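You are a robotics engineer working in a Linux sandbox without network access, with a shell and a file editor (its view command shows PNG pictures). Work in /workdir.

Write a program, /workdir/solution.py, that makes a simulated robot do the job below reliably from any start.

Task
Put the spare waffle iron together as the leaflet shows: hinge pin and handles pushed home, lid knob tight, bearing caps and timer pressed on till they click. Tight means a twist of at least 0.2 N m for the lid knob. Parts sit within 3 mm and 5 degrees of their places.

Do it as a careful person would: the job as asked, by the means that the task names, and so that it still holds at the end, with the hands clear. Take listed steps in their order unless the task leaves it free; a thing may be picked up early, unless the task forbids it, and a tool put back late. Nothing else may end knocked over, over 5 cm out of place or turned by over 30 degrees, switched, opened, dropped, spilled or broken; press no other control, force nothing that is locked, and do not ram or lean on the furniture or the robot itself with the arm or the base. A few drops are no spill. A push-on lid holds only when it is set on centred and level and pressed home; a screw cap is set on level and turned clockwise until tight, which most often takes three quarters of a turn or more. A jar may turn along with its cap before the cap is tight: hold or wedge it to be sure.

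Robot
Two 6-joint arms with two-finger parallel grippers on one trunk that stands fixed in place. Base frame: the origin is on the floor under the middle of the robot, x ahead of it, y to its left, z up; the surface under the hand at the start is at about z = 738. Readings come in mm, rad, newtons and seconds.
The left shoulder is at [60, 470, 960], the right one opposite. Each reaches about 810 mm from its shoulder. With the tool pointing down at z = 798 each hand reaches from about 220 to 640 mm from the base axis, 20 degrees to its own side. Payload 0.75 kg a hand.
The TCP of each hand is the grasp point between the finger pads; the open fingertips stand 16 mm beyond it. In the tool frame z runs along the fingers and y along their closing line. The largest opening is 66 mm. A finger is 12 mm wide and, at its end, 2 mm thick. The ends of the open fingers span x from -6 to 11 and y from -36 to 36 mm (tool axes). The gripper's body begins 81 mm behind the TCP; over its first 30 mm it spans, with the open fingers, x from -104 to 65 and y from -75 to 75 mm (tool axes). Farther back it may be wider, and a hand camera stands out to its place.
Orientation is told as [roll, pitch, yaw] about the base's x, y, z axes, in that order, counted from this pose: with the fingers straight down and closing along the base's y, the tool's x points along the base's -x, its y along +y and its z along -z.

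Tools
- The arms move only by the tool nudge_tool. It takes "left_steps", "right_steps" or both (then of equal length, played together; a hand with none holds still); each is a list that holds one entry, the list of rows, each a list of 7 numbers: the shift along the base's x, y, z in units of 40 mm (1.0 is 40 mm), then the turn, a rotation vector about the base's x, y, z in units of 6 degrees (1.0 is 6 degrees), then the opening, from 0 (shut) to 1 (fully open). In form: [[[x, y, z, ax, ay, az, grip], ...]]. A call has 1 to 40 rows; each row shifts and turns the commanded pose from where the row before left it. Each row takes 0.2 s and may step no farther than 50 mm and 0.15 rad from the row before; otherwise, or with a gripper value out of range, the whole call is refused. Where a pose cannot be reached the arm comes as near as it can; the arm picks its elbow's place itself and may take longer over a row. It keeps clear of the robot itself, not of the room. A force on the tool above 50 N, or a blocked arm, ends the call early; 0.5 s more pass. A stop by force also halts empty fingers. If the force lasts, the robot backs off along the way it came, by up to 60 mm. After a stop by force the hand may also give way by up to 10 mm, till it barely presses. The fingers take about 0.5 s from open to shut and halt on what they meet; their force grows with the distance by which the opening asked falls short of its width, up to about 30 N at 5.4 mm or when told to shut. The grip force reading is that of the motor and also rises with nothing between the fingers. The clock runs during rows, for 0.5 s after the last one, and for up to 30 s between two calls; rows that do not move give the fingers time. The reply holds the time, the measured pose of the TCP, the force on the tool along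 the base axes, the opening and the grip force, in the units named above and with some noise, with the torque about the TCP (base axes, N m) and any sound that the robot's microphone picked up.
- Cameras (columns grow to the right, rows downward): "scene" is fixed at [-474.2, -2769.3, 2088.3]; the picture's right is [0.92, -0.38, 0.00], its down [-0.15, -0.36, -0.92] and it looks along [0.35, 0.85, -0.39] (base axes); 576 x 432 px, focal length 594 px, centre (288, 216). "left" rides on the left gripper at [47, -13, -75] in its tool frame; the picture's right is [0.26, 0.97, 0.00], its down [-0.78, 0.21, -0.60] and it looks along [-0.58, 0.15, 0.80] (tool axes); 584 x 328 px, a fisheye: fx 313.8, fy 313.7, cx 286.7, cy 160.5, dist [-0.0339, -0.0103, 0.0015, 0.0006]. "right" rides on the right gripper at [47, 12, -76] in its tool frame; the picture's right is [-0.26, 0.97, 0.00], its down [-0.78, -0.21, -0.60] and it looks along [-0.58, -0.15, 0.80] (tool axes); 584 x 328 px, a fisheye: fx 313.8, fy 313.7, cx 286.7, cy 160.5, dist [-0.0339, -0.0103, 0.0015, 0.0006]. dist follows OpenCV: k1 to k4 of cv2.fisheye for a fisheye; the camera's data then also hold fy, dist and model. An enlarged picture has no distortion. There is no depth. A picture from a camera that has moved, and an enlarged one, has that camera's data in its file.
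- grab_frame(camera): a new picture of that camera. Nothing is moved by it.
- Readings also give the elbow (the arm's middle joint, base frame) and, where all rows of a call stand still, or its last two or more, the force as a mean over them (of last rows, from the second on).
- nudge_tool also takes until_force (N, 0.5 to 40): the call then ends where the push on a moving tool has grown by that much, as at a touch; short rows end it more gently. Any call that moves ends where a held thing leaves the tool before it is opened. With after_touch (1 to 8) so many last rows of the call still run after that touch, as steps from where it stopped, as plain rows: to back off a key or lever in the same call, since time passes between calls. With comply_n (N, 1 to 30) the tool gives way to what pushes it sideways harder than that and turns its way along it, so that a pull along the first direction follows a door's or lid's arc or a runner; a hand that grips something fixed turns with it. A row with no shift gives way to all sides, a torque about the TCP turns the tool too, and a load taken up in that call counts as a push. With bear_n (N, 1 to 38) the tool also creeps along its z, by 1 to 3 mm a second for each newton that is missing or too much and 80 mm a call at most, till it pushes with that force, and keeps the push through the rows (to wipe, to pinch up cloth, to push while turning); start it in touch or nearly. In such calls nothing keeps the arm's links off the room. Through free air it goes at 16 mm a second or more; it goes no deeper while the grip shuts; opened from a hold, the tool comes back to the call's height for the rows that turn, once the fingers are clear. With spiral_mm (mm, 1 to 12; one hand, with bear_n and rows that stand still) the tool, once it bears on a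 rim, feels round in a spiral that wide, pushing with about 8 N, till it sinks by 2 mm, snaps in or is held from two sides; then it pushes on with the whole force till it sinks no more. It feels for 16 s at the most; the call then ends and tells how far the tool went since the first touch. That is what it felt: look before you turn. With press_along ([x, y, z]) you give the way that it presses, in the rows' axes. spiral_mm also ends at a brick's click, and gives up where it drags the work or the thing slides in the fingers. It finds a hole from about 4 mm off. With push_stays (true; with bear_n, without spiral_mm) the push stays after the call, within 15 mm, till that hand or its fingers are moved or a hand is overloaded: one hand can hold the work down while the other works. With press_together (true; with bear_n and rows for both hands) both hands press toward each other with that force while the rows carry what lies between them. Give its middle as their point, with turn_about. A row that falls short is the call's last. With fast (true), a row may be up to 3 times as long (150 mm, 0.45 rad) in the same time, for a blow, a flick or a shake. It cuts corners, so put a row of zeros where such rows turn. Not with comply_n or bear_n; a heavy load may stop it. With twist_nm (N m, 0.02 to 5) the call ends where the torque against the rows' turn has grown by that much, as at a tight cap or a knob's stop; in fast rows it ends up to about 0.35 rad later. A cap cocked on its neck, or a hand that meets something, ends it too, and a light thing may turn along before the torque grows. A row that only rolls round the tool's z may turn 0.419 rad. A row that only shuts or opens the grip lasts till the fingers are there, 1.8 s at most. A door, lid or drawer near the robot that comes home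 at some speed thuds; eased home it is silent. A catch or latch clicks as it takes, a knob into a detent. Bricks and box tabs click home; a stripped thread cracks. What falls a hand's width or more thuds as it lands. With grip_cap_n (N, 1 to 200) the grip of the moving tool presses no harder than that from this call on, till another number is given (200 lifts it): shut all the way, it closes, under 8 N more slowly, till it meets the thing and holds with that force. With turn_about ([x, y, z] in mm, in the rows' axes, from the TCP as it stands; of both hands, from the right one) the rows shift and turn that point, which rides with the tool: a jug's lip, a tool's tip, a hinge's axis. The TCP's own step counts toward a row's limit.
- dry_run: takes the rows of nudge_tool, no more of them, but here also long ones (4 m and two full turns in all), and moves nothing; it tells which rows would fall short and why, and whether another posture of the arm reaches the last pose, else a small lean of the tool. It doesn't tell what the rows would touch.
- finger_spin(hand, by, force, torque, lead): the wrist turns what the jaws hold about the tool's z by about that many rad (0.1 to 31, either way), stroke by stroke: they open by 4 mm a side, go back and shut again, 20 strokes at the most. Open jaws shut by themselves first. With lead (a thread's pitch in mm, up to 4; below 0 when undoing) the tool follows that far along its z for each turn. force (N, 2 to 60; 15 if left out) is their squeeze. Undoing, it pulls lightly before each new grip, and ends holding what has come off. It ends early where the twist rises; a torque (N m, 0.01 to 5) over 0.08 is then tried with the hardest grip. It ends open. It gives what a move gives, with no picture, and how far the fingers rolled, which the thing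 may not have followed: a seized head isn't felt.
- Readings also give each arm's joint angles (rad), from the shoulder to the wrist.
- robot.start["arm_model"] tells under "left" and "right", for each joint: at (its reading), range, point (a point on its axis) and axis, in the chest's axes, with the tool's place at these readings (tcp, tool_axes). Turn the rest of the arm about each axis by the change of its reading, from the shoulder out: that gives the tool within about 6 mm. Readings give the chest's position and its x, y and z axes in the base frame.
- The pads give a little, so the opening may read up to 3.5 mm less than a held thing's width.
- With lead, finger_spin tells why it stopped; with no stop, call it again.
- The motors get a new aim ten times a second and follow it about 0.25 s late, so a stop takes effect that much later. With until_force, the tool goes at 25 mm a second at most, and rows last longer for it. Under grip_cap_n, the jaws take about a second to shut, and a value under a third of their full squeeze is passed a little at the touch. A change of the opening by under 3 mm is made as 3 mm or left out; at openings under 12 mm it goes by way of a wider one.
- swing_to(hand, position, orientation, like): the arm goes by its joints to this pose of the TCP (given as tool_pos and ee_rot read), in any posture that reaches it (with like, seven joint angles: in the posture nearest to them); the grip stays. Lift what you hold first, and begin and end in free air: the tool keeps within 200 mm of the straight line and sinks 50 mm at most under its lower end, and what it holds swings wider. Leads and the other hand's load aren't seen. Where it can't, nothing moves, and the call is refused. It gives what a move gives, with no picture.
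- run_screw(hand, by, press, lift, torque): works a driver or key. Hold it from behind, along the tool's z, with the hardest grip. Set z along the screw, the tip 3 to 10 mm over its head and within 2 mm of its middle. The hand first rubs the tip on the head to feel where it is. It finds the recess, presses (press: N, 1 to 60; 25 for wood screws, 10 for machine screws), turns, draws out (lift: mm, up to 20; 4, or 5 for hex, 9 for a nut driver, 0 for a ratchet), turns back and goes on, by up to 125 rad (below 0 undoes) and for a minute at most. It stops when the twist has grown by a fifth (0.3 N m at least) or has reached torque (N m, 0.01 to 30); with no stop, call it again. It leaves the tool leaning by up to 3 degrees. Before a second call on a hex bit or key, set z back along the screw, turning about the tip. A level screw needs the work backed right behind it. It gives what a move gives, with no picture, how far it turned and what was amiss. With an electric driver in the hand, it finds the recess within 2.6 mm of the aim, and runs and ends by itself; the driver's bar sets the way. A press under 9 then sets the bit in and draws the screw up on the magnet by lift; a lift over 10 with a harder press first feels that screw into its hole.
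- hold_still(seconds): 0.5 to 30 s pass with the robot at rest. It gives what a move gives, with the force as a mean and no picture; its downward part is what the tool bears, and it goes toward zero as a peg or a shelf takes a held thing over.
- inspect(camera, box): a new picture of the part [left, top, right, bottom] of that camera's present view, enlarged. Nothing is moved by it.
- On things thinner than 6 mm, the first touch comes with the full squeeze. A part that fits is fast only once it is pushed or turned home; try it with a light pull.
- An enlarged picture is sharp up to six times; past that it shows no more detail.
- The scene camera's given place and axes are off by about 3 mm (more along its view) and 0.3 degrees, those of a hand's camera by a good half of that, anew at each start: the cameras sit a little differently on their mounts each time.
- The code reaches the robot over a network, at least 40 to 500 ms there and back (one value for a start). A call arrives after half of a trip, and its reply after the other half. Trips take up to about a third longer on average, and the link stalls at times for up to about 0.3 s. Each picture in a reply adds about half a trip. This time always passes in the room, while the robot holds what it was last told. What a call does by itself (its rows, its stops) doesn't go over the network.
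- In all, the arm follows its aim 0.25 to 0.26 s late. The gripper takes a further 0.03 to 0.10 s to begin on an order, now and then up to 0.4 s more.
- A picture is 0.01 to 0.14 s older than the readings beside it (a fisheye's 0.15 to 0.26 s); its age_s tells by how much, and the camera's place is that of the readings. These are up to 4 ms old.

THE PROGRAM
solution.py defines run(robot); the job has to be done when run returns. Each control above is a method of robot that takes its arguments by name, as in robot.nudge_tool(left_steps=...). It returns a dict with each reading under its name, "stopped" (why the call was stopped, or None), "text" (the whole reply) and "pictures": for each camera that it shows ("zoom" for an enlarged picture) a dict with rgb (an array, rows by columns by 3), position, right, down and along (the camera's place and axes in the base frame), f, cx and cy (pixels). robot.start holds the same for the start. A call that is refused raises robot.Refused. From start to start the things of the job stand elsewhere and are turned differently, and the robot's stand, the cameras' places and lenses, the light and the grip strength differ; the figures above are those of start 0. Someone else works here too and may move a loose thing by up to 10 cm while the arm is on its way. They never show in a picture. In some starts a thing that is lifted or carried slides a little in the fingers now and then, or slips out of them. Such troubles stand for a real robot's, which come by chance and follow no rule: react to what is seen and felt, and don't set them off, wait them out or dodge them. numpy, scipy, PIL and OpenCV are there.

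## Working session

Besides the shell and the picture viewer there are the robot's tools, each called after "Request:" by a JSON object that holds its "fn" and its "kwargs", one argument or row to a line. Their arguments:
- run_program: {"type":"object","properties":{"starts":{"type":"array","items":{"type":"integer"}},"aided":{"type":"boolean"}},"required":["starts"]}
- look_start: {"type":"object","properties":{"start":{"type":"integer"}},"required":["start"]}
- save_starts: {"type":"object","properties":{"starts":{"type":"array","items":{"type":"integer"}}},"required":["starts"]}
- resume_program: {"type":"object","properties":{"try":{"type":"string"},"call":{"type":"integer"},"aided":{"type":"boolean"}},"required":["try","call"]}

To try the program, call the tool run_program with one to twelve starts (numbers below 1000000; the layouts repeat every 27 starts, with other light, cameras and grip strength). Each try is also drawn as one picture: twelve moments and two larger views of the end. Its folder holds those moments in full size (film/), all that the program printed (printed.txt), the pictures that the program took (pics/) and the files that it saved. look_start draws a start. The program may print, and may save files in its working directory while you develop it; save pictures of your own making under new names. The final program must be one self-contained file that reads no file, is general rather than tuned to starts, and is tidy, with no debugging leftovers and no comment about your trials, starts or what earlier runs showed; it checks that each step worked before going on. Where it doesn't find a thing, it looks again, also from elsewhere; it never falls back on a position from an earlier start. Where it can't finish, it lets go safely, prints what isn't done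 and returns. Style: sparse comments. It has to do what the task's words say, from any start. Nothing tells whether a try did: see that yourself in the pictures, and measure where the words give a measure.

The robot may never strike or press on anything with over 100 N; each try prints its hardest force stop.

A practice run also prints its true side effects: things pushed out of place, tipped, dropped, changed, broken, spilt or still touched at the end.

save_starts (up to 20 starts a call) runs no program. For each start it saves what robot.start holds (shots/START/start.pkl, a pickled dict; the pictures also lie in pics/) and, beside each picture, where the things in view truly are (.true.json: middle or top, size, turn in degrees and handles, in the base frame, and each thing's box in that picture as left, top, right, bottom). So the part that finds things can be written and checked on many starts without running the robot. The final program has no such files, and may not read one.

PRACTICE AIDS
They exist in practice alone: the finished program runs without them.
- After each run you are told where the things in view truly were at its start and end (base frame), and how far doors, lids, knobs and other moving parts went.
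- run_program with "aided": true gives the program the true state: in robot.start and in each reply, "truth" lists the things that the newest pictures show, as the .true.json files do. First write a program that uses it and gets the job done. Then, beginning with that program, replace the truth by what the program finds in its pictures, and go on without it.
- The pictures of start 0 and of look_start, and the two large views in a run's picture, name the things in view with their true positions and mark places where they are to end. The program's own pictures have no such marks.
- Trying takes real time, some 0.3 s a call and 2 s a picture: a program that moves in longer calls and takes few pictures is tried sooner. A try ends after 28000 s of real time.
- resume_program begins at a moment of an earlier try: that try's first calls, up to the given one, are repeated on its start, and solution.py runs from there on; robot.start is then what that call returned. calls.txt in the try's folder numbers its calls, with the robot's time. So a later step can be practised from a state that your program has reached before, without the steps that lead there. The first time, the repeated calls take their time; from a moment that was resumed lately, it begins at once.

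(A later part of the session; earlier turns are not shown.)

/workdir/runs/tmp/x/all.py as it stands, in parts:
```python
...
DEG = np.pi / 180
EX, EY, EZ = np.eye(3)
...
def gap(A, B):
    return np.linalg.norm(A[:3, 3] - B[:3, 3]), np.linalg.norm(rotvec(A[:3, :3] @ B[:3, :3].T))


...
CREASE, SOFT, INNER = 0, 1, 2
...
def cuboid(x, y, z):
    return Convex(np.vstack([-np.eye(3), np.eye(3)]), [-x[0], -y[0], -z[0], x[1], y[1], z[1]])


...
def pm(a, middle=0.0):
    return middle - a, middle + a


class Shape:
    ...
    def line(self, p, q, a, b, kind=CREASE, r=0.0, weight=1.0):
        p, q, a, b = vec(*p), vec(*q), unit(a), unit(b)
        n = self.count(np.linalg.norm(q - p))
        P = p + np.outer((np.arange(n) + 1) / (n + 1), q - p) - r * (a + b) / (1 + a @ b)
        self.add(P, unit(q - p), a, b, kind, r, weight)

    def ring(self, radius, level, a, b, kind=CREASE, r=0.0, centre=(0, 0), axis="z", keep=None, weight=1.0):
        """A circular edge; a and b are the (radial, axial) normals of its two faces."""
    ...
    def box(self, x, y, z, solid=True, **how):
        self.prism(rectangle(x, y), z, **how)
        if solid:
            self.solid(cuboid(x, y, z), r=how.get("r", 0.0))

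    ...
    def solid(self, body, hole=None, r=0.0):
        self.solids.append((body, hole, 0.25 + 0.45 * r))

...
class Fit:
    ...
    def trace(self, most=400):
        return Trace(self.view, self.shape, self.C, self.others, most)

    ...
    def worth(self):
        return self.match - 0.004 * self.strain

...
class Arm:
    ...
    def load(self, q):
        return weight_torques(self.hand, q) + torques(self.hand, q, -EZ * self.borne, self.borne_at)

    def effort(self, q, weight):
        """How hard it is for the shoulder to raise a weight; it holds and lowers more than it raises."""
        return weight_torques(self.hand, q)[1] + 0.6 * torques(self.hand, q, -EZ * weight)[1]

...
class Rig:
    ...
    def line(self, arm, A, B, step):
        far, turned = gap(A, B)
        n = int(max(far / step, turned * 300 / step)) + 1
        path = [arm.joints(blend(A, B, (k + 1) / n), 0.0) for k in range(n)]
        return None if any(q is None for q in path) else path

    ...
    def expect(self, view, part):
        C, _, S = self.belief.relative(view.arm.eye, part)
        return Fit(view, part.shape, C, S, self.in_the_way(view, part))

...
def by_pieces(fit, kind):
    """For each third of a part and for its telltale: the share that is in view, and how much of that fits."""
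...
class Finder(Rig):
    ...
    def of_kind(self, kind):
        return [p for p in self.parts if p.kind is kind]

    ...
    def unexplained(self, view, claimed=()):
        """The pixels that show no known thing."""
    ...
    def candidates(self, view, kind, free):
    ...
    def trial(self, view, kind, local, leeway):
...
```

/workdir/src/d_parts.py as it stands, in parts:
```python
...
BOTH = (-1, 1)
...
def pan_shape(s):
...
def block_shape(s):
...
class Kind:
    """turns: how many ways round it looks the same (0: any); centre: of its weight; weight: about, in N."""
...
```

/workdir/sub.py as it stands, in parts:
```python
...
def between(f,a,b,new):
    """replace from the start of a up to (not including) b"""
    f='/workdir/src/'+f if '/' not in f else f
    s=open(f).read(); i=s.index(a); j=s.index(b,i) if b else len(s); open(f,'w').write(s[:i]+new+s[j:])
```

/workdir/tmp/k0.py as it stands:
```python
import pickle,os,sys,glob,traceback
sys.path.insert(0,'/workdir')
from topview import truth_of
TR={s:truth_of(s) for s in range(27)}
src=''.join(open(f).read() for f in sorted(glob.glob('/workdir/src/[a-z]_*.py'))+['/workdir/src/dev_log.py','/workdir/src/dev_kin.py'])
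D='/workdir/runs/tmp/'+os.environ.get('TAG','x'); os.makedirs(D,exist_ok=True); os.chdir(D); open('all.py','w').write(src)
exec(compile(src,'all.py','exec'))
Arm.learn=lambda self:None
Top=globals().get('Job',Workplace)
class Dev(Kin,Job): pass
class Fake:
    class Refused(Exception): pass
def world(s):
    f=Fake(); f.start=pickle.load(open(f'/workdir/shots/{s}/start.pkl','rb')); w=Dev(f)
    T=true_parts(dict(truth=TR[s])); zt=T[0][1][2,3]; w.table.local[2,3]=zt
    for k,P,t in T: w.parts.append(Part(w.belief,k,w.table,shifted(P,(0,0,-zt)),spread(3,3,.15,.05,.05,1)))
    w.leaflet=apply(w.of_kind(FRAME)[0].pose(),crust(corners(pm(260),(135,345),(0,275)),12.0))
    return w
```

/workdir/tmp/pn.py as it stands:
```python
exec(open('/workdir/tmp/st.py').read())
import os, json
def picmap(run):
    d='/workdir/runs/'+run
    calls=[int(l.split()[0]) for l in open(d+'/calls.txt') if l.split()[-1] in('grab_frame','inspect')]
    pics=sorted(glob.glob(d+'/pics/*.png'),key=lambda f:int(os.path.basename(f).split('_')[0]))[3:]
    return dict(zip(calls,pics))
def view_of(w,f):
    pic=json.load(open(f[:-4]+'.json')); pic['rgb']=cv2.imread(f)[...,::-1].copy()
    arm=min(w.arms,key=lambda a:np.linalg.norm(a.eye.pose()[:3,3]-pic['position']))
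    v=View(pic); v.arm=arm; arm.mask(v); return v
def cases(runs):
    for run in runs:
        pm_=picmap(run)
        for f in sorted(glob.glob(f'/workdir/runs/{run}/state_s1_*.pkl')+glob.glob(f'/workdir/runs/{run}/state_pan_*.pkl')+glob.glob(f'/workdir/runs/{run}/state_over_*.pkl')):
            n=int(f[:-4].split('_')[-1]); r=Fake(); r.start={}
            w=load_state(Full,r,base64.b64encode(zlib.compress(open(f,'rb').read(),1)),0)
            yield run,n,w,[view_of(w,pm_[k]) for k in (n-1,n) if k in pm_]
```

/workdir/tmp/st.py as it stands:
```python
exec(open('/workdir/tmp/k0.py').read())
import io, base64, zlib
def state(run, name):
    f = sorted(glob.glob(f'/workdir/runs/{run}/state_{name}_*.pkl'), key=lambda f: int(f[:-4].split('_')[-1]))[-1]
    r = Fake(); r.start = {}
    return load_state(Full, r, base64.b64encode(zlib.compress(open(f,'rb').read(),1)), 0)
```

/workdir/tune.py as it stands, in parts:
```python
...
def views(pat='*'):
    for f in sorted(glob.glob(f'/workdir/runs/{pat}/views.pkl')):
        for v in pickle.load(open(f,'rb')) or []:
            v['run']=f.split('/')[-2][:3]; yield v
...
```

```bash
cd /workdir && cp -r src tmp/src_bak11 && cat > tmp/p.py <<'EOF'
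from sub import *
between('d_parts.py','def pan_shape(s):','def block_shape(s):','''def pan_shape(s):
    for k in BOTH:
        for j in BOTH:
            for a, b, out in (((k * 100, 0), (k * 100, j * 78), k * EX), ((j * 22, k * 90), (j * 88, k * 90), k * EY)):
                c, d = a - 2 * out[:2], b - 2 * out[:2]
                s.line((*a, 16), (*b, 16), out, EZ, r=1)
                s.line((*c, 16), (*d, 16), -out, EZ, SOFT, r=1)
                s.line((*a, 0), (*b, 0), out, -EZ, r=3, weight=0.5)
            s.ring(12, 16, (1, 0), (0, 1), r=1, centre=(k * 88, j * 78), weight=2,
                   keep=lambda u: (u[:, :2] * (k, j)).min(1) > 0.1)
        s.box(pm(22), pm(1.5, k * 88.3), (17, 31.7), caps=(None, CREASE), weight=2)
    s.solid(cuboid(pm(100), pm(90), (0, 16)), cuboid(pm(98), pm(88), (2, 50)), r=2)


''')
EOF
cat sub.py; PYTHONPATH=. python tmp/p.py; sed -n 20,38p src/d_parts.py; ls -s runs/*/views.pkl | awk '{print $2,$1}' | sed 's#runs/##;s#/views.pkl##' | tail -32 | paste - - - -
```

```text
def sub(f,a,b,n=1):
    f='/workdir/src/'+f if '/' not in f else f
    s=open(f).read(); assert a in s,(f,a); open(f,'w').write(s.replace(a,b) if n==0 else s.replace(a,b,n))
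def between(f,a,b,new):
    """replace from the start of a up to (not including) b"""
    f='/workdir/src/'+f if '/' not in f else f
    s=open(f).read(); i=s.index(a); j=s.index(b,i) if b else len(s); open(f,'w').write(s[:i]+new+s[j:])


def pan_shape(s):
    for k in BOTH:
        for j in BOTH:
            for a, b, out in (((k * 100, 0), (k * 100, j * 78), k * EX), ((j * 22, k * 90), (j * 88, k * 90), k * EY)):
                c, d = a - 2 * out[:2], b - 2 * out[:2]
                s.line((*a, 16), (*b, 16), out, EZ, r=1)
                s.line((*c, 16), (*d, 16), -out, EZ, SOFT, r=1)
                s.line((*a, 0), (*b, 0), out, -EZ, r=3, weight=0.5)
            s.ring(12, 16, (1, 0), (0, 1), r=1, centre=(k * 88, j * 78), weight=2,
                   keep=lambda u: (u[:, :2] * (k, j)).min(1) > 0.1)
        s.box(pm(22), pm(1.5, k * 88.3), (17, 31.7), caps=(None, CREASE), weight=2)
    s.solid(cuboid(pm(100), pm(90), (0, 16)), cuboid(pm(98), pm(88), (2, 50)), r=2)


def block_shape(s):
    half = [(19, 12), (19, 38.5), (17.5, 40), (12.9, 40), (11.4, 38.5), (11.4, 28)]
    s.prism(half + [(-y, z) for y, z in half[::-1]], pm(12), "x")
020_start24 13948	021_start24 6232	022_start24 11320	023_start24 6228
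024_start24 25104	025_start24 16128	026_start24 12040	027_start24 10588
028_start24 12156	029_start24 5144	030_start24 13604	031_start24 12296
032_start24 10044	033_start24 25212	034_start24 4580	035_start24 114656
036_start0 44328	036_start1 31296	036_start13 30728	036_start16 47336
036_start20 57360	036_start3 44764	036_start5 45764	036_start9 50908
038_start0 3400	039_start0 3400	053_start19 12376	053_start46 25924
053_start49 11372	053_start50 6788	053_start51 8544	053_start73 6796
```

```bash
cd /workdir && sed -n 74,80p src/dev_log.py; sed -n 122,177p src/dev_log.py; cat exp14.py; cat src/f_arm.py
```

```text
    def send(self, plans, **how):
        r = super().send(plans, **how)
        if self.moves is not None:
            for arm in plans:
                self.moves.append(dict(n=self.robot.n, hand=arm.hand, q=arm.q.copy(), aim=arm.aim.copy(), side=arm.side.copy(), load=arm.load(arm.q), free=arm.touching is None and r, bias=arm.bias.copy(), force=arm.force, moment=np.array(self.reply[arm.hand + '_moment']), sag=arm.sag(arm.q), pushing=arm.pushing))
        return r

def _troubled(self, t):
    import traceback
    say('TROUBLE c%d' % self.robot.n, repr(t), '|', ' '.join(f.name for f in traceback.extract_tb(t.__traceback__)[1:]))
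Logged.troubled = _troubled
class Full(Logged, Job):
    def look_at(self, arm, at, d):
        say('=== look', arm.hand, at.round(), 'turn', self.turn, 'c%d cpu %.0f' % (self.robot.n, time.process_time()), [k.name for k in self.missing()])
        super().look_at(arm, at, d)
    def lose(self, part):
        say('LOST c%d' % self.robot.n, part.kind.name); return super().lose(part)
    def steps(self):
        st = super().steps()
        if not hasattr(self, 'seats'): self.seats = [s for _, s in st]
        return [(f, s) for (f, _), s in zip(st, self.seats)]
    def attempt(self, action, most):
        say('#### attempt done=%d' % self.done, (ORDER + (FRAME,))[self.done].name if self.frame.fitted else 'table', 'c%d t%.0f cpu%.0f' % (self.robot.n, self.reply['time'], time.process_time()))
        save_state(self, 's%d' % self.done if self.frame.fitted else 'table')
        return super().attempt(action, most)
    def go_on(self):
        if not self.frame.fitted: self.attempt(self.prepare, 8)
        steps = self.steps(); self.assemble(steps[self.done:]); self.check_over(steps)
def judge(w):
    """the true state against the seats"""
    w.robot.grab_frame(camera='scene')
    F = [T for k, T, t in w.robot.truth if k is FRAME][0]; ideal = {}
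    for s in getattr(w, 'seats', []):
        B = (F if s.base is w.frame else ideal[s.base.kind]) @ (flat(0, 0, 106) if s.kind is HOUSING else flat(0, 0, s.local[2, 3]) if s.kind in (BOSSED, KNOB) else s.local); ideal[s.kind] = B
        _, T, t = min([t for t in w.robot.truth if t[0] is s.kind], key=lambda t: gap(t[1], B)[0])
        D = inv(B) @ T
        say('JUDGE %-14s %s yaw %.1f height %.1f tilt %d' % (s.kind.name, apply(D, s.kind.shape.middle) - s.kind.shape.middle, wrap(yaw_of(D), 2 * np.pi / (s.kind.turns or 9999)) / DEG, t['foot_top_z'][1] - t['foot_top_z'][0], t['tilt']))
def full_run(w, action):
    import traceback
    try:
        action(); say('FINISHED')
    except Exception:
        traceback.print_exc(file=OUT); say('FAILED')
    try:
        w.stand_back(); judge(w)
    except Exception:
        traceback.print_exc(file=OUT)
    finish(w)
def run_steps(w, first, last):
    w.frame.fitted = True
    if not hasattr(w, 'seats'): w.seats = [s for _, s in w.steps()]
    for k, (step, _) in enumerate(w.steps()):
        if first <= k <= last:
            say('#### step', k, step.__name__, 'c%d t%.0f cpu%.0f' % (w.robot.n, w.reply['time'], time.process_time()))
            w.do_step(step, w.seats[k]); save_state(w, 's%d' % (k + 1))
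def patch(w):
    for k, v in dict(clicks=0, pops=0, lost=[], turn=0, leads=[], handled=[]).items(): w.__dict__.setdefault(k, v)
    for p in w.parts:
        for k, v in dict(trust=3, sense=1, rested=p.local).items(): p.__dict__.setdefault(k, v)
    if not hasattr(w, 'probe'): w.probe = Part(w.belief, KNOB, w.table, np.eye(4), np.zeros((6, 6)))
    for arm in w.arms:
        arm.eased = arm.watched = None; arm.slipped = False
        if not hasattr(arm, 'borne'): arm.borne, arm.borne_at = 0.0, np.zeros(3)

def run(robot):
    w = Full(Spy(robot)); w.moves = []
    full_run(w, w.work)


# ---------------------------------------------------------------- the arms

DRAG, DRAG_BY_LOAD = vec(0.1, 0.27, 0.1, 0.14, 0.15, 0.14) * DEG, vec(0, 0.06, 0.06, 0, 0, 0) * DEG
GIVE = vec(0.88, 0.23, 0.23, 0.85, 0.9, 3.0) * DEG
SAG = vec(0, 0.65, 0.6, 0, 0, 0)
EASE, STRAIN, STRENGTH = 10.0, 10.3, 10.6
Q_MID = vec(0.5, 0.3, 1.5, 0, 1.2, 0)
DRIFT = spread(0.45, 0.45, 0.45, 0.08, 0.08, 0.08)
FINGER = np.array([(-1.6, 0, 16), (8.5, 0, 16), (8.5, 1.3, 16), (-1.6, 1.3, 16), (18, 5, -34), (18, 25, -34),
                   (-29, 7, -60), (-29, 25, -60), (18, 7, -60), (18, 25, -60)])
KNUCKLE = np.array([(21 + 11 * np.cos(a), y, 11 * np.sin(a) - 46) for a in np.arange(12) * np.pi / 6 for y in (5, 26)]
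                   + [(x, y, -66) for x in (-28, 24) for y in (6, 30)])


def corners(x, y, z):
    return np.array([(a, b, c) for a in x for b in y for c in z], float)


def crust(points, step):
    """Points all over the convex hull of some corners."""
    found = []
    for a, b, c in points[ConvexHull(points).simplices]:
        n = int(1.5 * np.linalg.norm([b - a, c - a, c - b], axis=1).max() / step) + 1
        i, j = np.nonzero(np.add.outer(np.arange(n + 1), np.arange(n + 1)) <= n)
        found.append(a + np.outer(i / n, b - a) + np.outer(j / n, c - a))
    return thinned(np.vstack(found), step)


JAW = [FINGER, KNUCKLE, corners((-26, 22), (5, 40), (-95, -64))]
PALM = [corners((-30, 25), pm(63), (-102, -74)), corners(pm(28), pm(32), (-220, -100)),
        corners((-112, -58), pm(22), (-137, -92)), corners((-60, -28), pm(20), (-137, -105)),
        corners((25, 66), pm(26), (-102, -64))]
JAW_POINTS = np.vstack([crust(FINGER, 3.0)[crust(FINGER, 3.0)[:, 2] > -15]] + [crust(P, 9.0) for P in JAW])
PALM_POINTS = np.vstack([crust(P, 18.0) for P in PALM])
JAW_SOLIDS, PALM_SOLIDS = [hull(P) for P in JAW], [hull(P) for P in PALM]


def hand_points(width):
    jaw = JAW_POINTS + EY * width / 2
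    return np.vstack([jaw, jaw * (1, -1, 1), PALM_POINTS])


def hand_shape(width):
    s = Shape(1)
    for body in PALM_SOLIDS:
        s.solid(body)
    for body in JAW_SOLIDS:
        for k in BOTH:
            s.solid(Convex(body.n * (1, k, 1), body.d + body.n[:, 1] * width / 2))
    return s


def finger_edges(width):
    s = Shape(1.5)
    for k in BOTH:
        back, front, outer, heel, brow = [(x, k * (y + width / 2), z) for x, y, z in (
            (-1.62, -0.13, 16), (8.45, -0.13, 16), (8.45, 1.14, 16), (-23.5, 5.94, -45), (15.65, 18.96, -22))]
        s.line(front, back, (0, -k, 0), EZ, weight=3)
        s.line(back, heel, (0, -k, 0), (-1, 0, 0.15))
        s.line(outer, brow, (0, k, 0.4), (1, 0, 0.25))
    return s.done()


def from_platform(P):
    """Distances from the slab that carries the arms."""
    return np.linalg.norm(np.maximum(P[:, ::2] - (178, 838), 0), axis=1)


def from_body(hand, T):
    P = apply(T, PALM_POINTS)
    return min(from_platform(P).min(), np.linalg.norm((P - shoulder(hand))[:, :2], axis=1).min() - 35)


def read_pose(reply, hand):
    roll, pitch, yaw = reply[hand + "_ee_rot"]
    return pose(reply[hand + "_tool_pos"], rz(yaw) @ ry(pitch) @ rx(roll) @ DOWN)


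class Arm:
    """One arm: where its tool truly is, and the rows that bring it somewhere in spite of play and sag."""

    def __init__(self, hand, start, belief):
        self.hand, self.belief = hand, belief
        self.errors = np.zeros(36)
        deviation = np.r_[vec(1.5, 0.6, 0.6, 3.5, 2.5, 4) * DEG, np.full(6, 0.25 * DEG),
                          vec(0, 0.03, 0.08, 0.3, 0.3, 0) * DEG, 5, 5, 5, np.full(3, 0.35 * DEG),
                          0.8, 0.8, 0.8, np.full(3, 0.1 * DEG), np.sqrt(np.diag(DRIFT))]
        belief.add(self, np.diag(deviation ** 2))
        self.held = self.hold = self.touching = self.eased = self.watched = self.q = None
        self.borne, self.borne_at, self.slipped = 0.0, np.zeros(3), False
        self.grip, self.bias, self.side, self.pushing = 1.0, np.zeros(6), np.zeros(6), np.zeros(3)
        self.note(start)
        self.lose_track()
        self.given_mount = inv(read_pose(start, hand)) @ Camera(start["pictures"][hand]).T
        self.lens = Camera(start["pictures"][hand])
        self.eye = Body(belief, self, self.given_mount, spread(1.8, 1.8, 1.8, 0.17, 0.17, 0.17))
        self.fingers = Body(belief, self, np.eye(4), np.zeros((6, 6)))

    def note(self, reply):
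        q = np.delete(np.array(reply[self.hand + "_joint angles"], float), 2)
        finer = joints_for(self.hand, read_pose(reply, self.hand))
        if finer is not None and np.abs(finer - q).max() < 0.004:
            q = finer
        if self.q is not None:
            far, turned = gap(forward(self.hand, q), forward(self.hand, self.q))
            kept = np.exp(-far / 200 - turned / 1.5)
            self.errors[30:] *= kept
            self.belief.fade(slice(self.at.stop - 6, self.at.stop), kept, (1 - kept ** 2) * DRIFT)
        self.q = self.last = q
        self.width = reply[self.hand + "_gripper_width"]
        self.force = np.array(reply.get(self.hand + "_mean force", reply[self.hand + "_contact_force"]))

    def has_hold(self):
        return not self.slipped and self.width > max(self.hold.width - 6, 0.4 * self.hold.width)

    def load(self, q):
        return weight_torques(self.hand, q) + torques(self.hand, q, -EZ * self.borne, self.borne_at)

    def effort(self, q, weight):
        """How hard it is for the shoulder to raise a weight; it holds and lowers more than it raises."""
        return weight_torques(self.hand, q)[1] + 0.6 * torques(self.hand, q, -EZ * weight)[1]

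    def _offsets(self, q):
        e = self.errors
        return e[:6] + e[6:12] * (q - Q_MID) + e[12:18] * self.load(q)

    def _ends(self):
        S = pose(shoulder(self.hand))
        return S @ screw(self.errors[18:24]) @ inv(S), screw(self.errors[24:30] + self.errors[30:])

    def pose(self, q=None):
        q = self.q if q is None else q
        base, tool = self._ends()
        return base @ forward(self.hand, q + self._offsets(q)) @ tool

    def joints(self, T, margin=0.05):
        """The readings at which the tool truly is at T, or None."""
        base, tool = self._ends()
        q = joints_for(self.hand, inv(base) @ T @ inv(tool))
        if q is None or margin and T[0, 3] < 420 and from_body(self.hand, T) < 12:
            return None
        q = q - self._offsets(q - self.errors[:6])
        inside = np.all(q > Q_LOW + margin) and np.all(q < Q_HIGH - margin)
        return q if inside and q[2] > 0.3 + margin and q[4] > 0.15 + margin else None

    def slopes(self):
        axes, points, T = arm_axes(self.hand, self.q + self._offsets(self.q))
        J = np.vstack([(np.cross(axes, T[:3, 3] - points) @ T[:3, :3]).T, (axes @ T[:3, :3]).T])
        G = np.zeros((6, len(self.belief.P)))
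        G[:, self.at] = np.hstack([J, J * (self.q - Q_MID), J * self.load(self.q),
                                   adjoint(inv(T) @ pose(shoulder(self.hand))), np.eye(6), np.eye(6)])
        return G

    def shift(self, dx):
        self.errors = self.errors + dx

    def sag(self, q):
        return GIVE * (self.load(q) - (1 - SAG) * weight_torques(self.hand, q))

    def drag(self, q):
        """How far friction lets each joint trail its aim."""
        return DRAG + DRAG_BY_LOAD * np.abs(self.load(q))

    def softness(self, way):
        """How far the tool gives along a direction, in mm for each newton."""
        return 1000 * GIVE @ torques(self.hand, self.q, way) ** 2

    def rows(self, path, push=None):
        """Rows for a list of joint readings; push is a force that the tool is to exert at the end."""
        rows, self.eased = [], None
        for k, q in enumerate(path):
            drag = self.drag(q)
            self.side = np.clip(self.side + (q - self.last) / (0.04 * DEG + 0.1 * drag), -1, 1)
            self.aim = q - self.sag(q) - self.bias + self.side * drag
            if push is not None:
                self.aim = self.aim + GIVE * torques(self.hand, q, push[k])
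            rows += self.rows_to(forward(self.hand, self.aim))
            self.last = q
        return rows

    def rows_to(self, T):
        shift = T[:3, 3] - self.command[:3, 3]
        turn = rotvec(T[:3, :3] @ self.command[:3, :3].T)
        n = int(max(np.linalg.norm(shift) / 48, np.linalg.norm(turn) / 0.145)) + 1
        self.command = T
        return [[*map(float, shift / 40 / n), *map(float, turn / (6 * DEG) / n), self.grip]] * n

    def still(self, count):
        return [[0.0] * 6 + [self.grip]] * count

    def learn(self):
        """After a move through free air: correct the sag by where the joints came to rest."""
        if self.side[1] < 0 and self.effort(self.q, self.borne) > STRENGTH:
            return
        off, drag = self.q - self.aim - self.sag(self.q) - self.bias, self.drag(self.q)
        sliding = np.abs(self.side) > 0.9
        beyond = off - np.clip(off, -drag, drag)
        self.bias += np.where(sliding, 0.5 * (off + self.side * drag + beyond), beyond)
        self.side = np.clip(-(self.q - self.aim - self.sag(self.q) - self.bias) / drag, -1, 1)
        if np.abs(self.bias).max() > 2 * DEG:
            self.bias[:] = 0
            self.lose_track()

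    def lose_track(self):
        """After a stop the robot's own aim is not known; it is to be set to where the arm is."""
        self.side[:] = 0
        self.aim = self.q - self.sag(self.q) - self.bias
        self.command = self.astray = forward(self.hand, self.aim)

    def limbs(self, q=None):
        elbow, wrist, _ = arm_points(self.hand, self.q if q is None else q)
        return np.vstack([np.linspace(shoulder(self.hand), elbow, 6)[2:], np.linspace(elbow, wrist, 9)[1:]])

    def mask(self, view):
        covered = np.zeros(view.free.shape, np.uint8)
        back = inv(self.eye.local)
        for k in BOTH:
            for piece in (FINGER, KNUCKLE):
                P = apply(back, (piece + EY * self.width / 2) * (1, k, 1))
                P = P[P[:, 2] > 1]
                rim = P[ConvexHull(P[:, :2] / P[:, 2:]).vertices]
                rim = np.concatenate([np.linspace(rim[i - 1], rim[i], 8) for i in range(len(rim))])
                cv2.fillPoly(covered, [np.clip(view.cam.pixels(rim), -9000, 9000).round().astype(np.int32)], 1)
        grow = 2 * int(1.5 + view.cam.f[0] / 300) + 1
        view.free = (cv2.dilate(covered, np.ones((grow, grow))) == 0) & (view.rgb.max(2) > 0)
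```

```bash
cd /workdir && cat > tmp/pn12.py <<'EOF'
exec(open('/workdir/tmp/pn.py').read())
import pickle
old={}; exec(open('/workdir/tmp/src_bak11/d_parts.py').read().split('def block_shape')[0],globals(),old)
OLD=Kind('drip pan',old['pan_shape'],3,2,(0,0,4),1.4); NEW=PAN
runs=sorted(os.path.basename(d) for d in glob.glob('/workdir/runs/049_start*')+glob.glob('/workdir/runs/051_start*')+glob.glob('/workdir/runs/053_start*'))
R=[]
for run in runs:
    fs=glob.glob(f'/workdir/runs/{run}/state_table_*.pkl'); n=int(fs[0][:-4].split('_')[-1])
    w=state(run,'table'); mv=pickle.load(open(f'/workdir/runs/{run}/moves.pkl','rb')); pm_=picmap(run); PAN=NEW
    pan=w.of_kind(PAN)[0]
    for k in sorted(pm_):
        if k>n or k<30 or 'zoom' in pm_[k]: continue
        for arm in w.arms:
            q=[m['q'] for m in mv if m['hand']==arm.hand and m['n']<k][-1]; arm.q=q
        v=view_of(w,pm_[k]); pan.shape=OLD.shape
        f=w.expect(v,pan); 
        if f.trace(9999).weight.sum()<60 or np.linalg.norm(f.C[:3,3])>600: continue
        w.parts.remove(pan); row=[]
        for kind in (OLD,NEW):
            PAN=kind
            t=w.trial(v,kind,pan.local,5.0); sh,ft=by_pieces(t.fit,kind)
            c=w.candidates(v,kind,w.unexplained(v)); sc=max([s for s,ps in c if gap(ps[0],pan.local)[0]<25]+[0]); wrong=max([s for s,ps in c if gap(ps[0],pan.local)[0]>=25]+[0])
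            row+=[t.good,t.fit.worth(),t.fit.shown,sh.min(),ft.min(),sc,wrong]
        PAN=NEW; w.parts.append(pan); R.append(row)
R=np.array(R,float); print(len(R)); ok=(R[:,3]>0.45)
for nm,A in (('old',R[ok,:7]),('new',R[ok,7:])):
    print(nm,'good',A[:,0].mean().round(2),'n',len(A)); print(np.percentile(A[:,1:],[0,10,50,90],axis=0).round(2))
print('all good', R[:,0].sum(), R[:,7].sum())
EOF
export OMP_NUM_THREADS=1; time python tmp/pn12.py
```

```text
139
old good 0.65 n 92
[[  0.56 117.67   0.47   0.46   0.     0.  ]
 [  0.61 135.34   0.5    0.56   0.72   0.  ]
 [  0.69 180.27   0.91   0.64   0.88   0.57]
 [  0.74 215.64   1.     0.7    0.92   0.79]]
new good 0.92 n 92
[[  0.66  96.38   0.35   0.41   0.     0.  ]
 [  0.72 134.31   0.48   0.59   0.6    0.  ]
 [  0.75 198.93   0.88   0.68   0.84   0.  ]
 [  0.8  249.88   1.     0.77   0.88   0.76]]
all good 60.0 92.0
real	1m24.516s
user	1m22.985s
sys	0m0.379s
```

```bash
cd /workdir && cat src/k_table.py | sed -n 1,305p
```

```text
# ---------------------------------------------------------------- making room, and drawing the frame within reach

WORK_X, WORK_Y = 372, -130
CELL = 5.0
BACKS = {HANDLE: presses_on((0, 0, 23), EX, 34, 50), PIN: presses_on((0, -28, 23), EY, 16, 50)}


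class Workplace(Hands):
    def plan_table(self):
        """The table reaches at least as far as the parts on it; the frame is to come to its near edge."""
        self.frame, self.housing, self.lid = (self.of_kind(kind)[0] for kind in (FRAME, HOUSING, LID))
        self.axes = flat(*self.frame.local[:2, 3], 0, yaw_of(self.frame.local))
        P = apply(inv(self.axes), np.vstack([apply(p.local, p.kind.coarse) for p in self.parts]))[:, :2]
        self.low, self.high, self.staged = P.min(0), P.max(0), np.eye(4)
        y = min(0, max(self.low[1] + 106, apply(inv(self.axes), (WORK_X, WORK_Y + 150, 0))[1]))
        for work_y in WORK_Y - np.arange(0, 81, 20):
            x = (work_y - apply(self.axes, (0, y, 0))[1]) / self.axes[1, 0]
            self.lay_lanes(0, 0, x, y)
            if self.housing_places():
                break
        self.under_handles = apply(self.axes @ flat(x, y, 0), crust(corners((170, 262), pm(38), (0, 10)), 8.0))

    def lay_lanes(self, x0, y0, x, y):
        self.stops = [vec(x0, y), vec(x, y)]
        self.lanes = [(vec(x0 - 170, y - 105), vec(x0 + 170, max(y, y0) + 105)),
                      (vec(min(x, x0) - 170, y - 105), vec(max(x, x0) + 170, y + 105))]

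    def footprint(self, kind, local):
        return thinned(apply(inv(self.axes) @ local, kind.coarse)[:, :2], 8.0)

    def from_lanes(self, P):
        return np.min([np.linalg.norm(P - np.clip(P, low, high), axis=-1) for low, high in self.lanes]
                      + [np.full(P.shape[:-1], 999.0)], axis=0)

    def covers(self, part, points):
        P = apply(part.pose(), part.kind.coarse)
        return cKDTree(points[:, :2]).query(P[:, :2])[0].min() < 20

    def in_lane(self, part):
        return (self.from_lanes(self.footprint(part.kind, part.local)).min() < 14
                or part.kind in SMALL and part.kind is not BLOCK and self.covers(part, self.under_handles))

    def way_in(self, part):
        """The ground over which a far part is drawn before it can be lifted."""
        hand = min(SIDE, key=lambda hand: outreach(hand, part.pose()))
        far = np.clip(outreach(hand, part.pose()) - 630 + 16 * part.kind.weight, 0, 190)
        shift = far * unit((shoulder(hand) - part.centre()) * (1, 1, 0))
        return np.vstack([apply(part.pose(), part.kind.coarse) + k * shift for k in (0.5, 1)])

    def spots(self, part, rests, apart, ignore=(), also=()):
        """Free poses on the table for a part, each with the room that it has to spare."""
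        origin = self.low - 320
        grid = np.moveaxis(np.indices(((self.high + 320 - origin) / CELL).astype(int)), 0, -1) * CELL + origin
        cells = lambda P: tuple(np.clip(np.round((P - origin) / CELL).astype(int), 0, np.array(grid.shape[:2]) - 1).T)
        empty = np.ones(grid.shape[:2], np.uint8)
        taken = [apply(p.pose(), p.kind.skin) for p in self.parts if p is not part and p not in ignore]
        if part.kind in SMALL and part.kind is not BLOCK:
            taken.append(self.under_handles)
        taken += [self.way_in(p) for p in self.of_kind(PAN) if p is not part and p.parent is self.table]
        for P in taken + [self.leaflet, *also]:
            empty[cells(apply(inv(self.axes), P)[:, :2])] = 0
        room = cv2.distanceTransform(empty, cv2.DIST_L2, 5) * CELL - apart
        if part.pose()[2, 2] > 0.7:
            room = np.minimum(room, self.from_lanes(grid) - 22)
        on_table = np.minimum(grid - self.low, self.high - grid).min(-1) - 12
        middles = grid[::2, ::2][on_table[::2, ::2] > 0]
        found = []
        for rest in rests:
            P = apply(rest, part.kind.coarse)
            spare = np.full(len(middles), 99.0)
            for field, points in ((room, P), (on_table, P[P[:, 2] < 12])):
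                for p in thinned(points[:, :2], 8.0 if part.kind in SMALL else 16.0):
                    spare = np.minimum(spare, field[cells(middles + p)])
            found += [(s, self.axes @ shifted(rest, (*m, 0))) for s, m in zip(spare, middles) if s > 0]
        return found

    def draw_nearer(self, part):
        """Drags a part that lies crosswise and far off towards the shoulder, with the fingertips on its back."""
        arm, grip = self.handiest(self.arms, part, BACKS[part.kind])
        inward = unit((shoulder(arm.hand) - part.centre()) * (1, 1, 0))
        others = np.vstack([apply(p.pose(), p.kind.coarse) for p in self.parts if p is not part])
        far = 0
        while (far < outreach(arm.hand, part.pose()) - 520 and not self.covers(part, others - inward * (far + 5))
               and arm.joints(shifted(part.pose() @ grip.T, inward * (far + 5))) is not None):
            far += 5
        self.reach_for(arm, part, grip)
        self.advance(arm, lambda: part.pose() @ grip.T, -EZ, 5.0, 3.0)
        start = arm.pose()
        self.play(arm, [shifted(start, inward * d) for d in range(0, far + 1, 5)], -4 * EZ)
        local = shifted(part.local, (arm.pose() - start)[:3, 3] * (1, 1, 0))
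        part.put(self.table, local, lying(local, 6, 6))
        self.relax(arm)
        self.draw_back(arm, grip.opening)
        self.sight(arm, part)

    def shift_to(self, part, arms, places):
        """Brings a part to the best of some (cost, pose on the table)."""
        places = sorted(places, key=lambda p: p[0])
        groups = [[k for k, (_, T) in enumerate(places) if outreach(arm.hand, T) < reach]
                  for arm in arms for reach in (630, 740)]
        places = [(places[k][0], self.table.pose() @ places[k][1])
                  for k in sorted({k for group in groups for k in group[:12] + group[12:400:12]})]
        grips = table_grips(part.kind)
        plan = self.choose(arms, part, grips, places)
        for _ in range(3):
            if plan is None and places and part.kind in BACKS:
                self.draw_nearer(part)
                plan = self.choose(arms, part, grips, places)
        if plan is None:
            raise Trouble(f"no way to move the {part.kind.name}")
        _, arm, grip, place = plan
        self.take(arm, part, grip)
        self.set_down(arm, inv(self.table.pose()) @ place)

    def parking_places(self, part, also):
        """Poses for a small part where the hand that is to fit it reaches it well."""
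        rests = [flat(0, 0, 0, a * DEG) for a in range(0, 360, 30)]
        at_left = lambda T: apply(inv(self.axes), T[:3, 3])[0] < self.stops[1][0] - 170
        either = part.kind in (BLOCK, CAP) and not any(
            p.fitted or at_left(p.pose()) for p in self.of_kind(part.kind) if p is not part)
        places, posts = [], apply(self.axes @ flat(*self.stops[1], 0), [(-150, 0, 0), (150, 0, 0)])
        for spare, T in self.spots(part, rests, 24 - 2 * min(self.tries, 4), also=also):
            out = (T[:3, 3] - shoulder("left" if either and at_left(T) else "right"))[:2]
            far = np.linalg.norm(out)
            across = abs(unit(out) @ T[:2, 0 if part.kind is PIN else 1]) if part.kind.turns else 0
            cost = max(0, far - 490) / 100 * (1 + across) + max(0, 290 - far) / 40 + max(spare / 40, (8 - spare) / 8)
            places.append((cost + max(0, 120 - np.linalg.norm(posts - T[:3, 3], axis=1).min()) / 40, T))
        return places

    def as_if(self, part, local, plan):
        """What plan() would give if a part lay elsewhere on the table."""
        was, (part.parent, part.local) = (part.parent, part.local), (self.table, local)
        try:
            return plan()
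        finally:
            part.parent, part.local = was

    def roomy_places(self, part, rests, count):
        spots = self.spots(part, [flat(0, 0, 0, a * DEG) @ rest for a in range(0, 360, 30) for rest in rests], 24)
        rated = [(self.belief.dice.rand() - min(spare, 50) / 100, T) for spare, T in spots[::3]
                 if 380 < min(outreach(hand, T) for hand in SIDE) < 660]
        return [T for _, T in sorted(rated, key=lambda r: r[0])[:count]]

    def quarter_turn(self, part, rests):
        """Takes a part leaning one way and sets it down leaning the other, or shifts it to where that can be done."""
        grips, on_table = turning_grips(part.kind), lambda places: [(0, self.table.pose() @ T) for T in places]
        places = on_table(self.roomy_places(part, rests, 90))
        leaning = [g for g in grips if -0.8 < (part.pose() @ g.T)[2, 2] < -0.6]
        turning = lambda: self.choose(self.arms, part, leaning, places)
        plan = turning()
        if plan is None:
            lies = pose(part.local[2, 3] * EZ, part.local[:3, :3])
            good = (T for T in self.roomy_places(part, [lies], 60) if self.as_if(part, T, turning))
            plan = next(filter(None, (self.choose(self.arms, part, grips, on_table([T])) for T in good)), None)
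        if plan is None:
            raise Trouble(f"no way to stand the {part.kind.name} up")
        self.take(plan[1], part, plan[2])
        self.set_down(plan[1], inv(self.table.pose()) @ plan[3])

    def stand_up(self, part):
        """A part on its head goes by way of a side, a handle on its side by way of its end."""
        for _ in range(6):
            up = part.pose()[2, :3]
            if up[2] > 0.7:
                return
            if part.kind is HANDLE and abs(up[1]) > 0.7:
                self.quarter_turn(part, [resting(HANDLE, ry(-np.pi / 2))])
            else:
                self.quarter_turn(part, toppled(part.kind)[:-1] if up[2] < -0.7 else [UPRIGHT])
            if part.pose()[2, 2] > 0.7:
                self.find_anew(part)
        raise Trouble(f"the {part.kind.name} does not stay upright")

    def park(self, part, also=()):
        self.stand_up(part)
        self.shift_to(part, self.arms, self.parking_places(part, also))

    def put_back(self, arm):
        """Lays the held part down where it came from, or else at the nearest free place."""
        part = arm.held
        if arm.touching is not None:
            self.relax(arm)
            self.lift(arm)
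        rests = [flat(0, 0, 0, a * DEG) for a in range(0, 360, 20)]
        rate = lambda T: (gap(T, part.rested)[0] / 300
                          + self.stance(arm, self.table.pose() @ T @ inv(part.local), part.kind.weight))
        for k in range(4):
            places = sorted((T for _, T in self.spots(part, rests, 25)[::7]), key=rate) if k else [part.rested]
            try:
                return self.set_down(arm, places[min(10 * k * k - 10 * k, len(places) - 1)])
            except Trouble:
                if arm.held is None or not arm.has_hold() or k == 3:
                    raise

    def loose_small(self):
        return [p for p in self.parts if p.kind in SMALL and p.parent is self.table]

    def clear_spot(self, wanted):
        for p in self.loose_small():
            if self.covers(p, wanted):
                self.park(p, [wanted])

    def housing_places(self):
        """Both hands reach the housing if its long stem lies at the frame's front left corner."""
        corner = self.axes @ flat(*self.stops[-1] + (-190, -115), 0)
        rests = [flat(0, 0, 0, -a * DEG) for a in (17, 24, 31, 38, 45)]
        return [(np.linalg.norm(apply(T, (250, 0, 0)) - corner[:3, 3]) / 25 + abs(yaw_of(inv(corner) @ T) + 0.54) * 2
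                 + max(0, 280 - apply(T, (232, 0, 0))[0]) / 8, T)
                for _, T in self.spots(self.housing, rests, 16, self.loose_small())]

    def move_large(self, part, arm, places):
        if not places:
            raise Trouble(f"no room for the {part.kind.name}")
        best = min(places, key=lambda p: p[0])
        self.clear_spot(apply(best[1], part.kind.skin))
        self.shift_to(part, [arm], [best])

    def lid_places(self):
        rest = flat(0, 0, 0, yaw_of(inv(self.axes) @ self.lid.local))
        return [(np.linalg.norm(T[:3, 3] - self.lid.local[:3, 3]) / 100, T)
                for _, T in self.spots(self.lid, [rest], 14, self.loose_small())]

    def prepare(self):
        """Clears a lane, and brings the frame through it to where both hands reach all of it."""
        x, y = apply(inv(self.axes), self.frame.local[:3, 3])[:2]
        self.lay_lanes(x, y, *self.stops[1])
        if self.in_lane(self.lid):
            self.move_large(self.lid, self.right, self.lid_places())
        if gap(self.housing.local, self.staged)[0] > 20:
            self.move_large(self.housing, self.left, self.housing_places())
            self.staged = self.housing.local
        while waiting := [p for p in self.loose_small() if self.in_lane(p)]:
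            self.park(min(waiting, key=lambda p: p.local[1, 3]))
        if self.lost:
            raise Trouble(f"the {self.lost[0].kind.name} has been moved")
        self.bring_frame()

    def frame_offset(self, stop):
        return apply(self.axes, (*stop, 0)) - self.frame.local[:3, 3]

    def drag_frame(self, arm, stop, press):
        frame, kept, start = self.frame, arm.bias.copy(), arm.pose()
        way = unit(self.frame_offset(stop))
        for _ in range(12):
            left = self.frame_offset(stop)
            if left @ way < 6:
                break
            was = arm.pose()[:3, 3]
            goal = pose((*(was + unit(left) * min(35, np.linalg.norm(left)))[:2], start[2, 3]), start[:3, :3])
            path = self.line(arm, arm.pose(), goal, 4.0)
            if path is None:
                break
            push = (3 + 0.25 * press) * way - press * EZ
            free = self.send({arm: arm.rows(path, np.linspace(arm.pushing, push, len(path))) + arm.still(2)})
            arm.pushing = push
            self.advanced(arm, lambda: goal, way, 8)
            if free:
                arm.bias += 0.5 * (arm.q - path[-1])
            frame.local = shifted(frame.local, (arm.pose()[:3, 3] - was) * (1, 1, 0))
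            frame.loosen(lying(frame.local, 5, 2.5))
            view = self.picture(arm)
            if not free or not (self.measure_work(view) if frame.fitted else self.measure(view, frame)):
                frame.loosen(lying(frame.local, 12, 4))
                break
        arm.bias = kept
        self.relax(arm)

    def pull_frame(self):
        """Hooks the fingertips behind the fence, and draws the frame to the table's near edge."""
        arm, frame, stop = self.right, self.frame, self.stops[0]
        grips = [Grip(vec(0, -84 - 7 * np.sin(a), 18 + 7 * np.cos(a) + 5.5 * np.sin(a)), k * EX, rx(a) @ -EZ, 34, 0)
                 for a in np.arange(0, 41, 5) * DEG for k in BOTH]
        grips = [g for g in grips if g.T[1, 0] < 0]
        _, grip = self.handiest([arm], frame, grips, [shifted(frame.pose(), self.frame_offset(stop))])
        self.reach_for(arm, frame, grip)
        self.advance(arm, lambda: frame.pose() @ grip.T, -EZ, 10.0, 6.0)
        self.drag_frame(arm, stop, 12)
        self.glide(arm, shifted(arm.pose(), 15 * EZ), 5)
        self.draw_back(arm, grip.opening)
        self.sight(arm, frame)

    def slide_frame(self, stop):
        """Moves the frame sideways by one of its posts."""
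        for _ in range(3):
            offset = self.frame_offset(stop)
            if abs(offset @ self.axes[:3, 0]) < 15:
                return
            hand = self.left if offset[1] > 0 else self.right
            x = -150 * SIDE[hand.hand]
            grips = grips_at((x, 0, 72), EY, 56, lean=70, play=5) + grips_at((x, 0, 80), EX, 30, 0.3, 70)
            _, grip = self.handiest([hand], self.frame, grips, [shifted(self.frame.pose(), offset)])
            self.reach_for(hand, self.frame, grip)
            self.set_grip(hand, 0)
            self.drag_frame(hand, stop, 0)
            self.draw_back(hand, grip.opening)
            self.sight(hand, self.frame)

    def bring_frame(self):
        for _ in range(3):
            if self.frame_offset(self.stops[0]) @ self.axes[:3, 1] < -15:
                self.pull_frame()
        self.slide_frame(self.stops[1])
        self.lanes = []
```

```bash
cd /workdir && grep -n -B7 -A1 "STOP q" runs/053_start49/out.txt | grep -v " v[0-9]* [lr] " | cut -c1-260 | head -34; cat > tmp/fs.py <<'EOF'
exec(open('/workdir/tmp/st.py').read())
import pickle,re
for run in ('053_start49','053_start51'):
    w=state(run,'table'); mv=[m for m in pickle.load(open(f'/workdir/runs/{run}/moves.pkl','rb')) if m['hand']=='right']
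    txt=open(f'/workdir/runs/{run}/out.txt').read()
    for c in re.findall(r'== take drip pan right c(\d+)',txt)[:2]:
        print(run,c)
        for m in mv:
            if int(c)+7<m['n']<int(c)+18: print('  ',m['n'],m['q'][:3].round(2),'eff %.2f'%w.right.effort(m['q'],1.4),'lag',((m['q']-m['aim']-m['sag']-m['bias'])/DEG)[:3].round(1),'bias',(m['bias']/DEG)[1:3].round(2),'F',m['force'].round(0),m['free'])
EOF
python tmp/fs.py
```

```text
380-      adv c332 r F0.0 left 1.0 off (-0.3 -0.2 1.0 | -0.0 0.0 0.1) w19.2 f[-7.  2.  3.] dq[ 0.1  1.1  0.1 -0.1 -0.4 -0.2]
381-      adv c333 r F0.0 left 0.2 off (0.7 -0.4 0.2 | -0.0 0.0 0.1) w19.2 f[-18.   2.   2.] dq[ 0.1  0.8  0.6  0.1 -0.8 -0. ]
383-   held w4.4 (0.0 -0.5 -1.7 | -5.8 -1.8 0.4)
384-   !! call 337 nudge_tool {'stopped': 'stopped in row 7 (right hand): the force on the tool passed its limit at 50 N (the readings are from after the stop); the commanded pose is now the measured one'}
385:   STOP q [-0.2   0.92  0.96 -0.02  1.29 -1.4 ] at (598.3 -591.5 804.2 | 175.6 -1.1 -114.7) f [-2.6  0.9 -2.1]
386-   !! call 341 nudge_tool {'stopped': 'stopped in row 7 (right hand): the force on the tool passed its limit at 50 N (the readings are from after the stop); the commanded pose is now the measured one'}
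387:   STOP q [-0.2   0.92  0.93 -0.01  1.37 -1.4 ] at (590.4 -589.4 814.8 | 172.8 -1.6 -114.6) f [-12.8   1.8  -2.6]
388-TROUBLE c341 Trouble('the right hand was stopped on its way') | <lambda> do_step fit_pan lay_on install line_up make_way travel
389-   !! call 343 nudge_tool {'stopped': 'stopped in row 5 (right hand): the force on the tool passed its limit at 50 N (the readings are from after the stop); the commanded pose is now the measured one'}
390:   STOP q [-0.19  0.9   1.07 -0.05  1.17 -1.39] at (592.4 -592.6 782.3 | 177.8 -2.4 -114.4) f [-10.6   2.1  -3.3]
053_start49 324
   332 [-0.2   0.94  1.01] eff 9.97 lag [-0.1 -1.   0.4] bias [-0.11 -0.52] F [-7.  2.  3.] False
   333 [-0.2   0.95  1.  ] eff 9.99 lag [-0.1 -0.7 -0.1] bias [-0.11 -0.52] F [-18.   2.   2.] False
   334 [-0.2   0.95  1.  ] eff 9.99 lag [-0.1 -0.7 -0.1] bias [-0.11 -0.52] F [ 4. -1.  5.] False
   335 [-0.2   0.92  0.98] eff 9.97 lag [0.  2.1 0. ] bias [-0.11 -0.52] F [  5.  -2. -13.] True
   337 [-0.2   0.92  0.96] eff 9.95 lag [-0.  0.  0.] bias [ 1.12 -0.7 ] F [-3.  1. -2.] False
   341 [-0.2   0.92  0.93] eff 9.92 lag [-0.  0.  0.] bias [ 1.12 -0.7 ] F [-13.   2.  -3.] False
053_start49 362
   370 [-0.2   0.94  1.  ] eff 9.99 lag [ 0.  -0.8  0.5] bias [-0.24 -0.21] F [-16.   3.   3.] False
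   371 [-0.2   0.95  1.  ] eff 10.00 lag [ 0.1 -0.8  0.5] bias [-0.24 -0.21] F [-9.  2.  3.] False
   372 [-0.2   0.95  0.99] eff 10.00 lag [ 0.  -0.8  0.5] bias [-0.24 -0.21] F [-10.   2.   4.] False
   373 [-0.18  0.85  1.19] eff 9.54 lag [-0.8  0.8 -0.3] bias [-0.24 -0.21] F [19. -5. -5.] False
   374 [-0.18  0.82  1.18] eff 9.49 lag [-0.   1.8  0.4] bias [-0.24 -0.21] F [ 12.  -2. -13.] True
   377 [1.05 0.36 1.91] eff 6.83 lag [-0.1 -1.6  0.2] bias [ 0.72 -0.12] F [1. 1. 0.] True
053_start51 320
   328 [-0.34  1.03  0.87] eff 10.28 lag [ 0.1 -0.8  0.3] bias [ 0.03 -0.86] F [-3.  2.  2.] False
   329 [-0.32  0.95  1.02] eff 9.98 lag [-0.3  0.8 -0.2] bias [ 0.03 -0.86] F [21. -7. -5.] False
   330 [-0.32  0.91  1.02] eff 9.93 lag [-0.1  1.6  1. ] bias [ 0.03 -0.86] F [  2.  -1. -11.] True
   332 [-0.14  0.99  0.78] eff 10.24 lag [ 0. -0.  0.] bias [ 0.7  -0.26] F [-17.   3.  -2.] False
   337 [1.02 0.52 1.63] eff 7.71 lag [-0.  -1.5  0. ] bias [ 0.7  -0.26] F [1. 2. 1.] True
```

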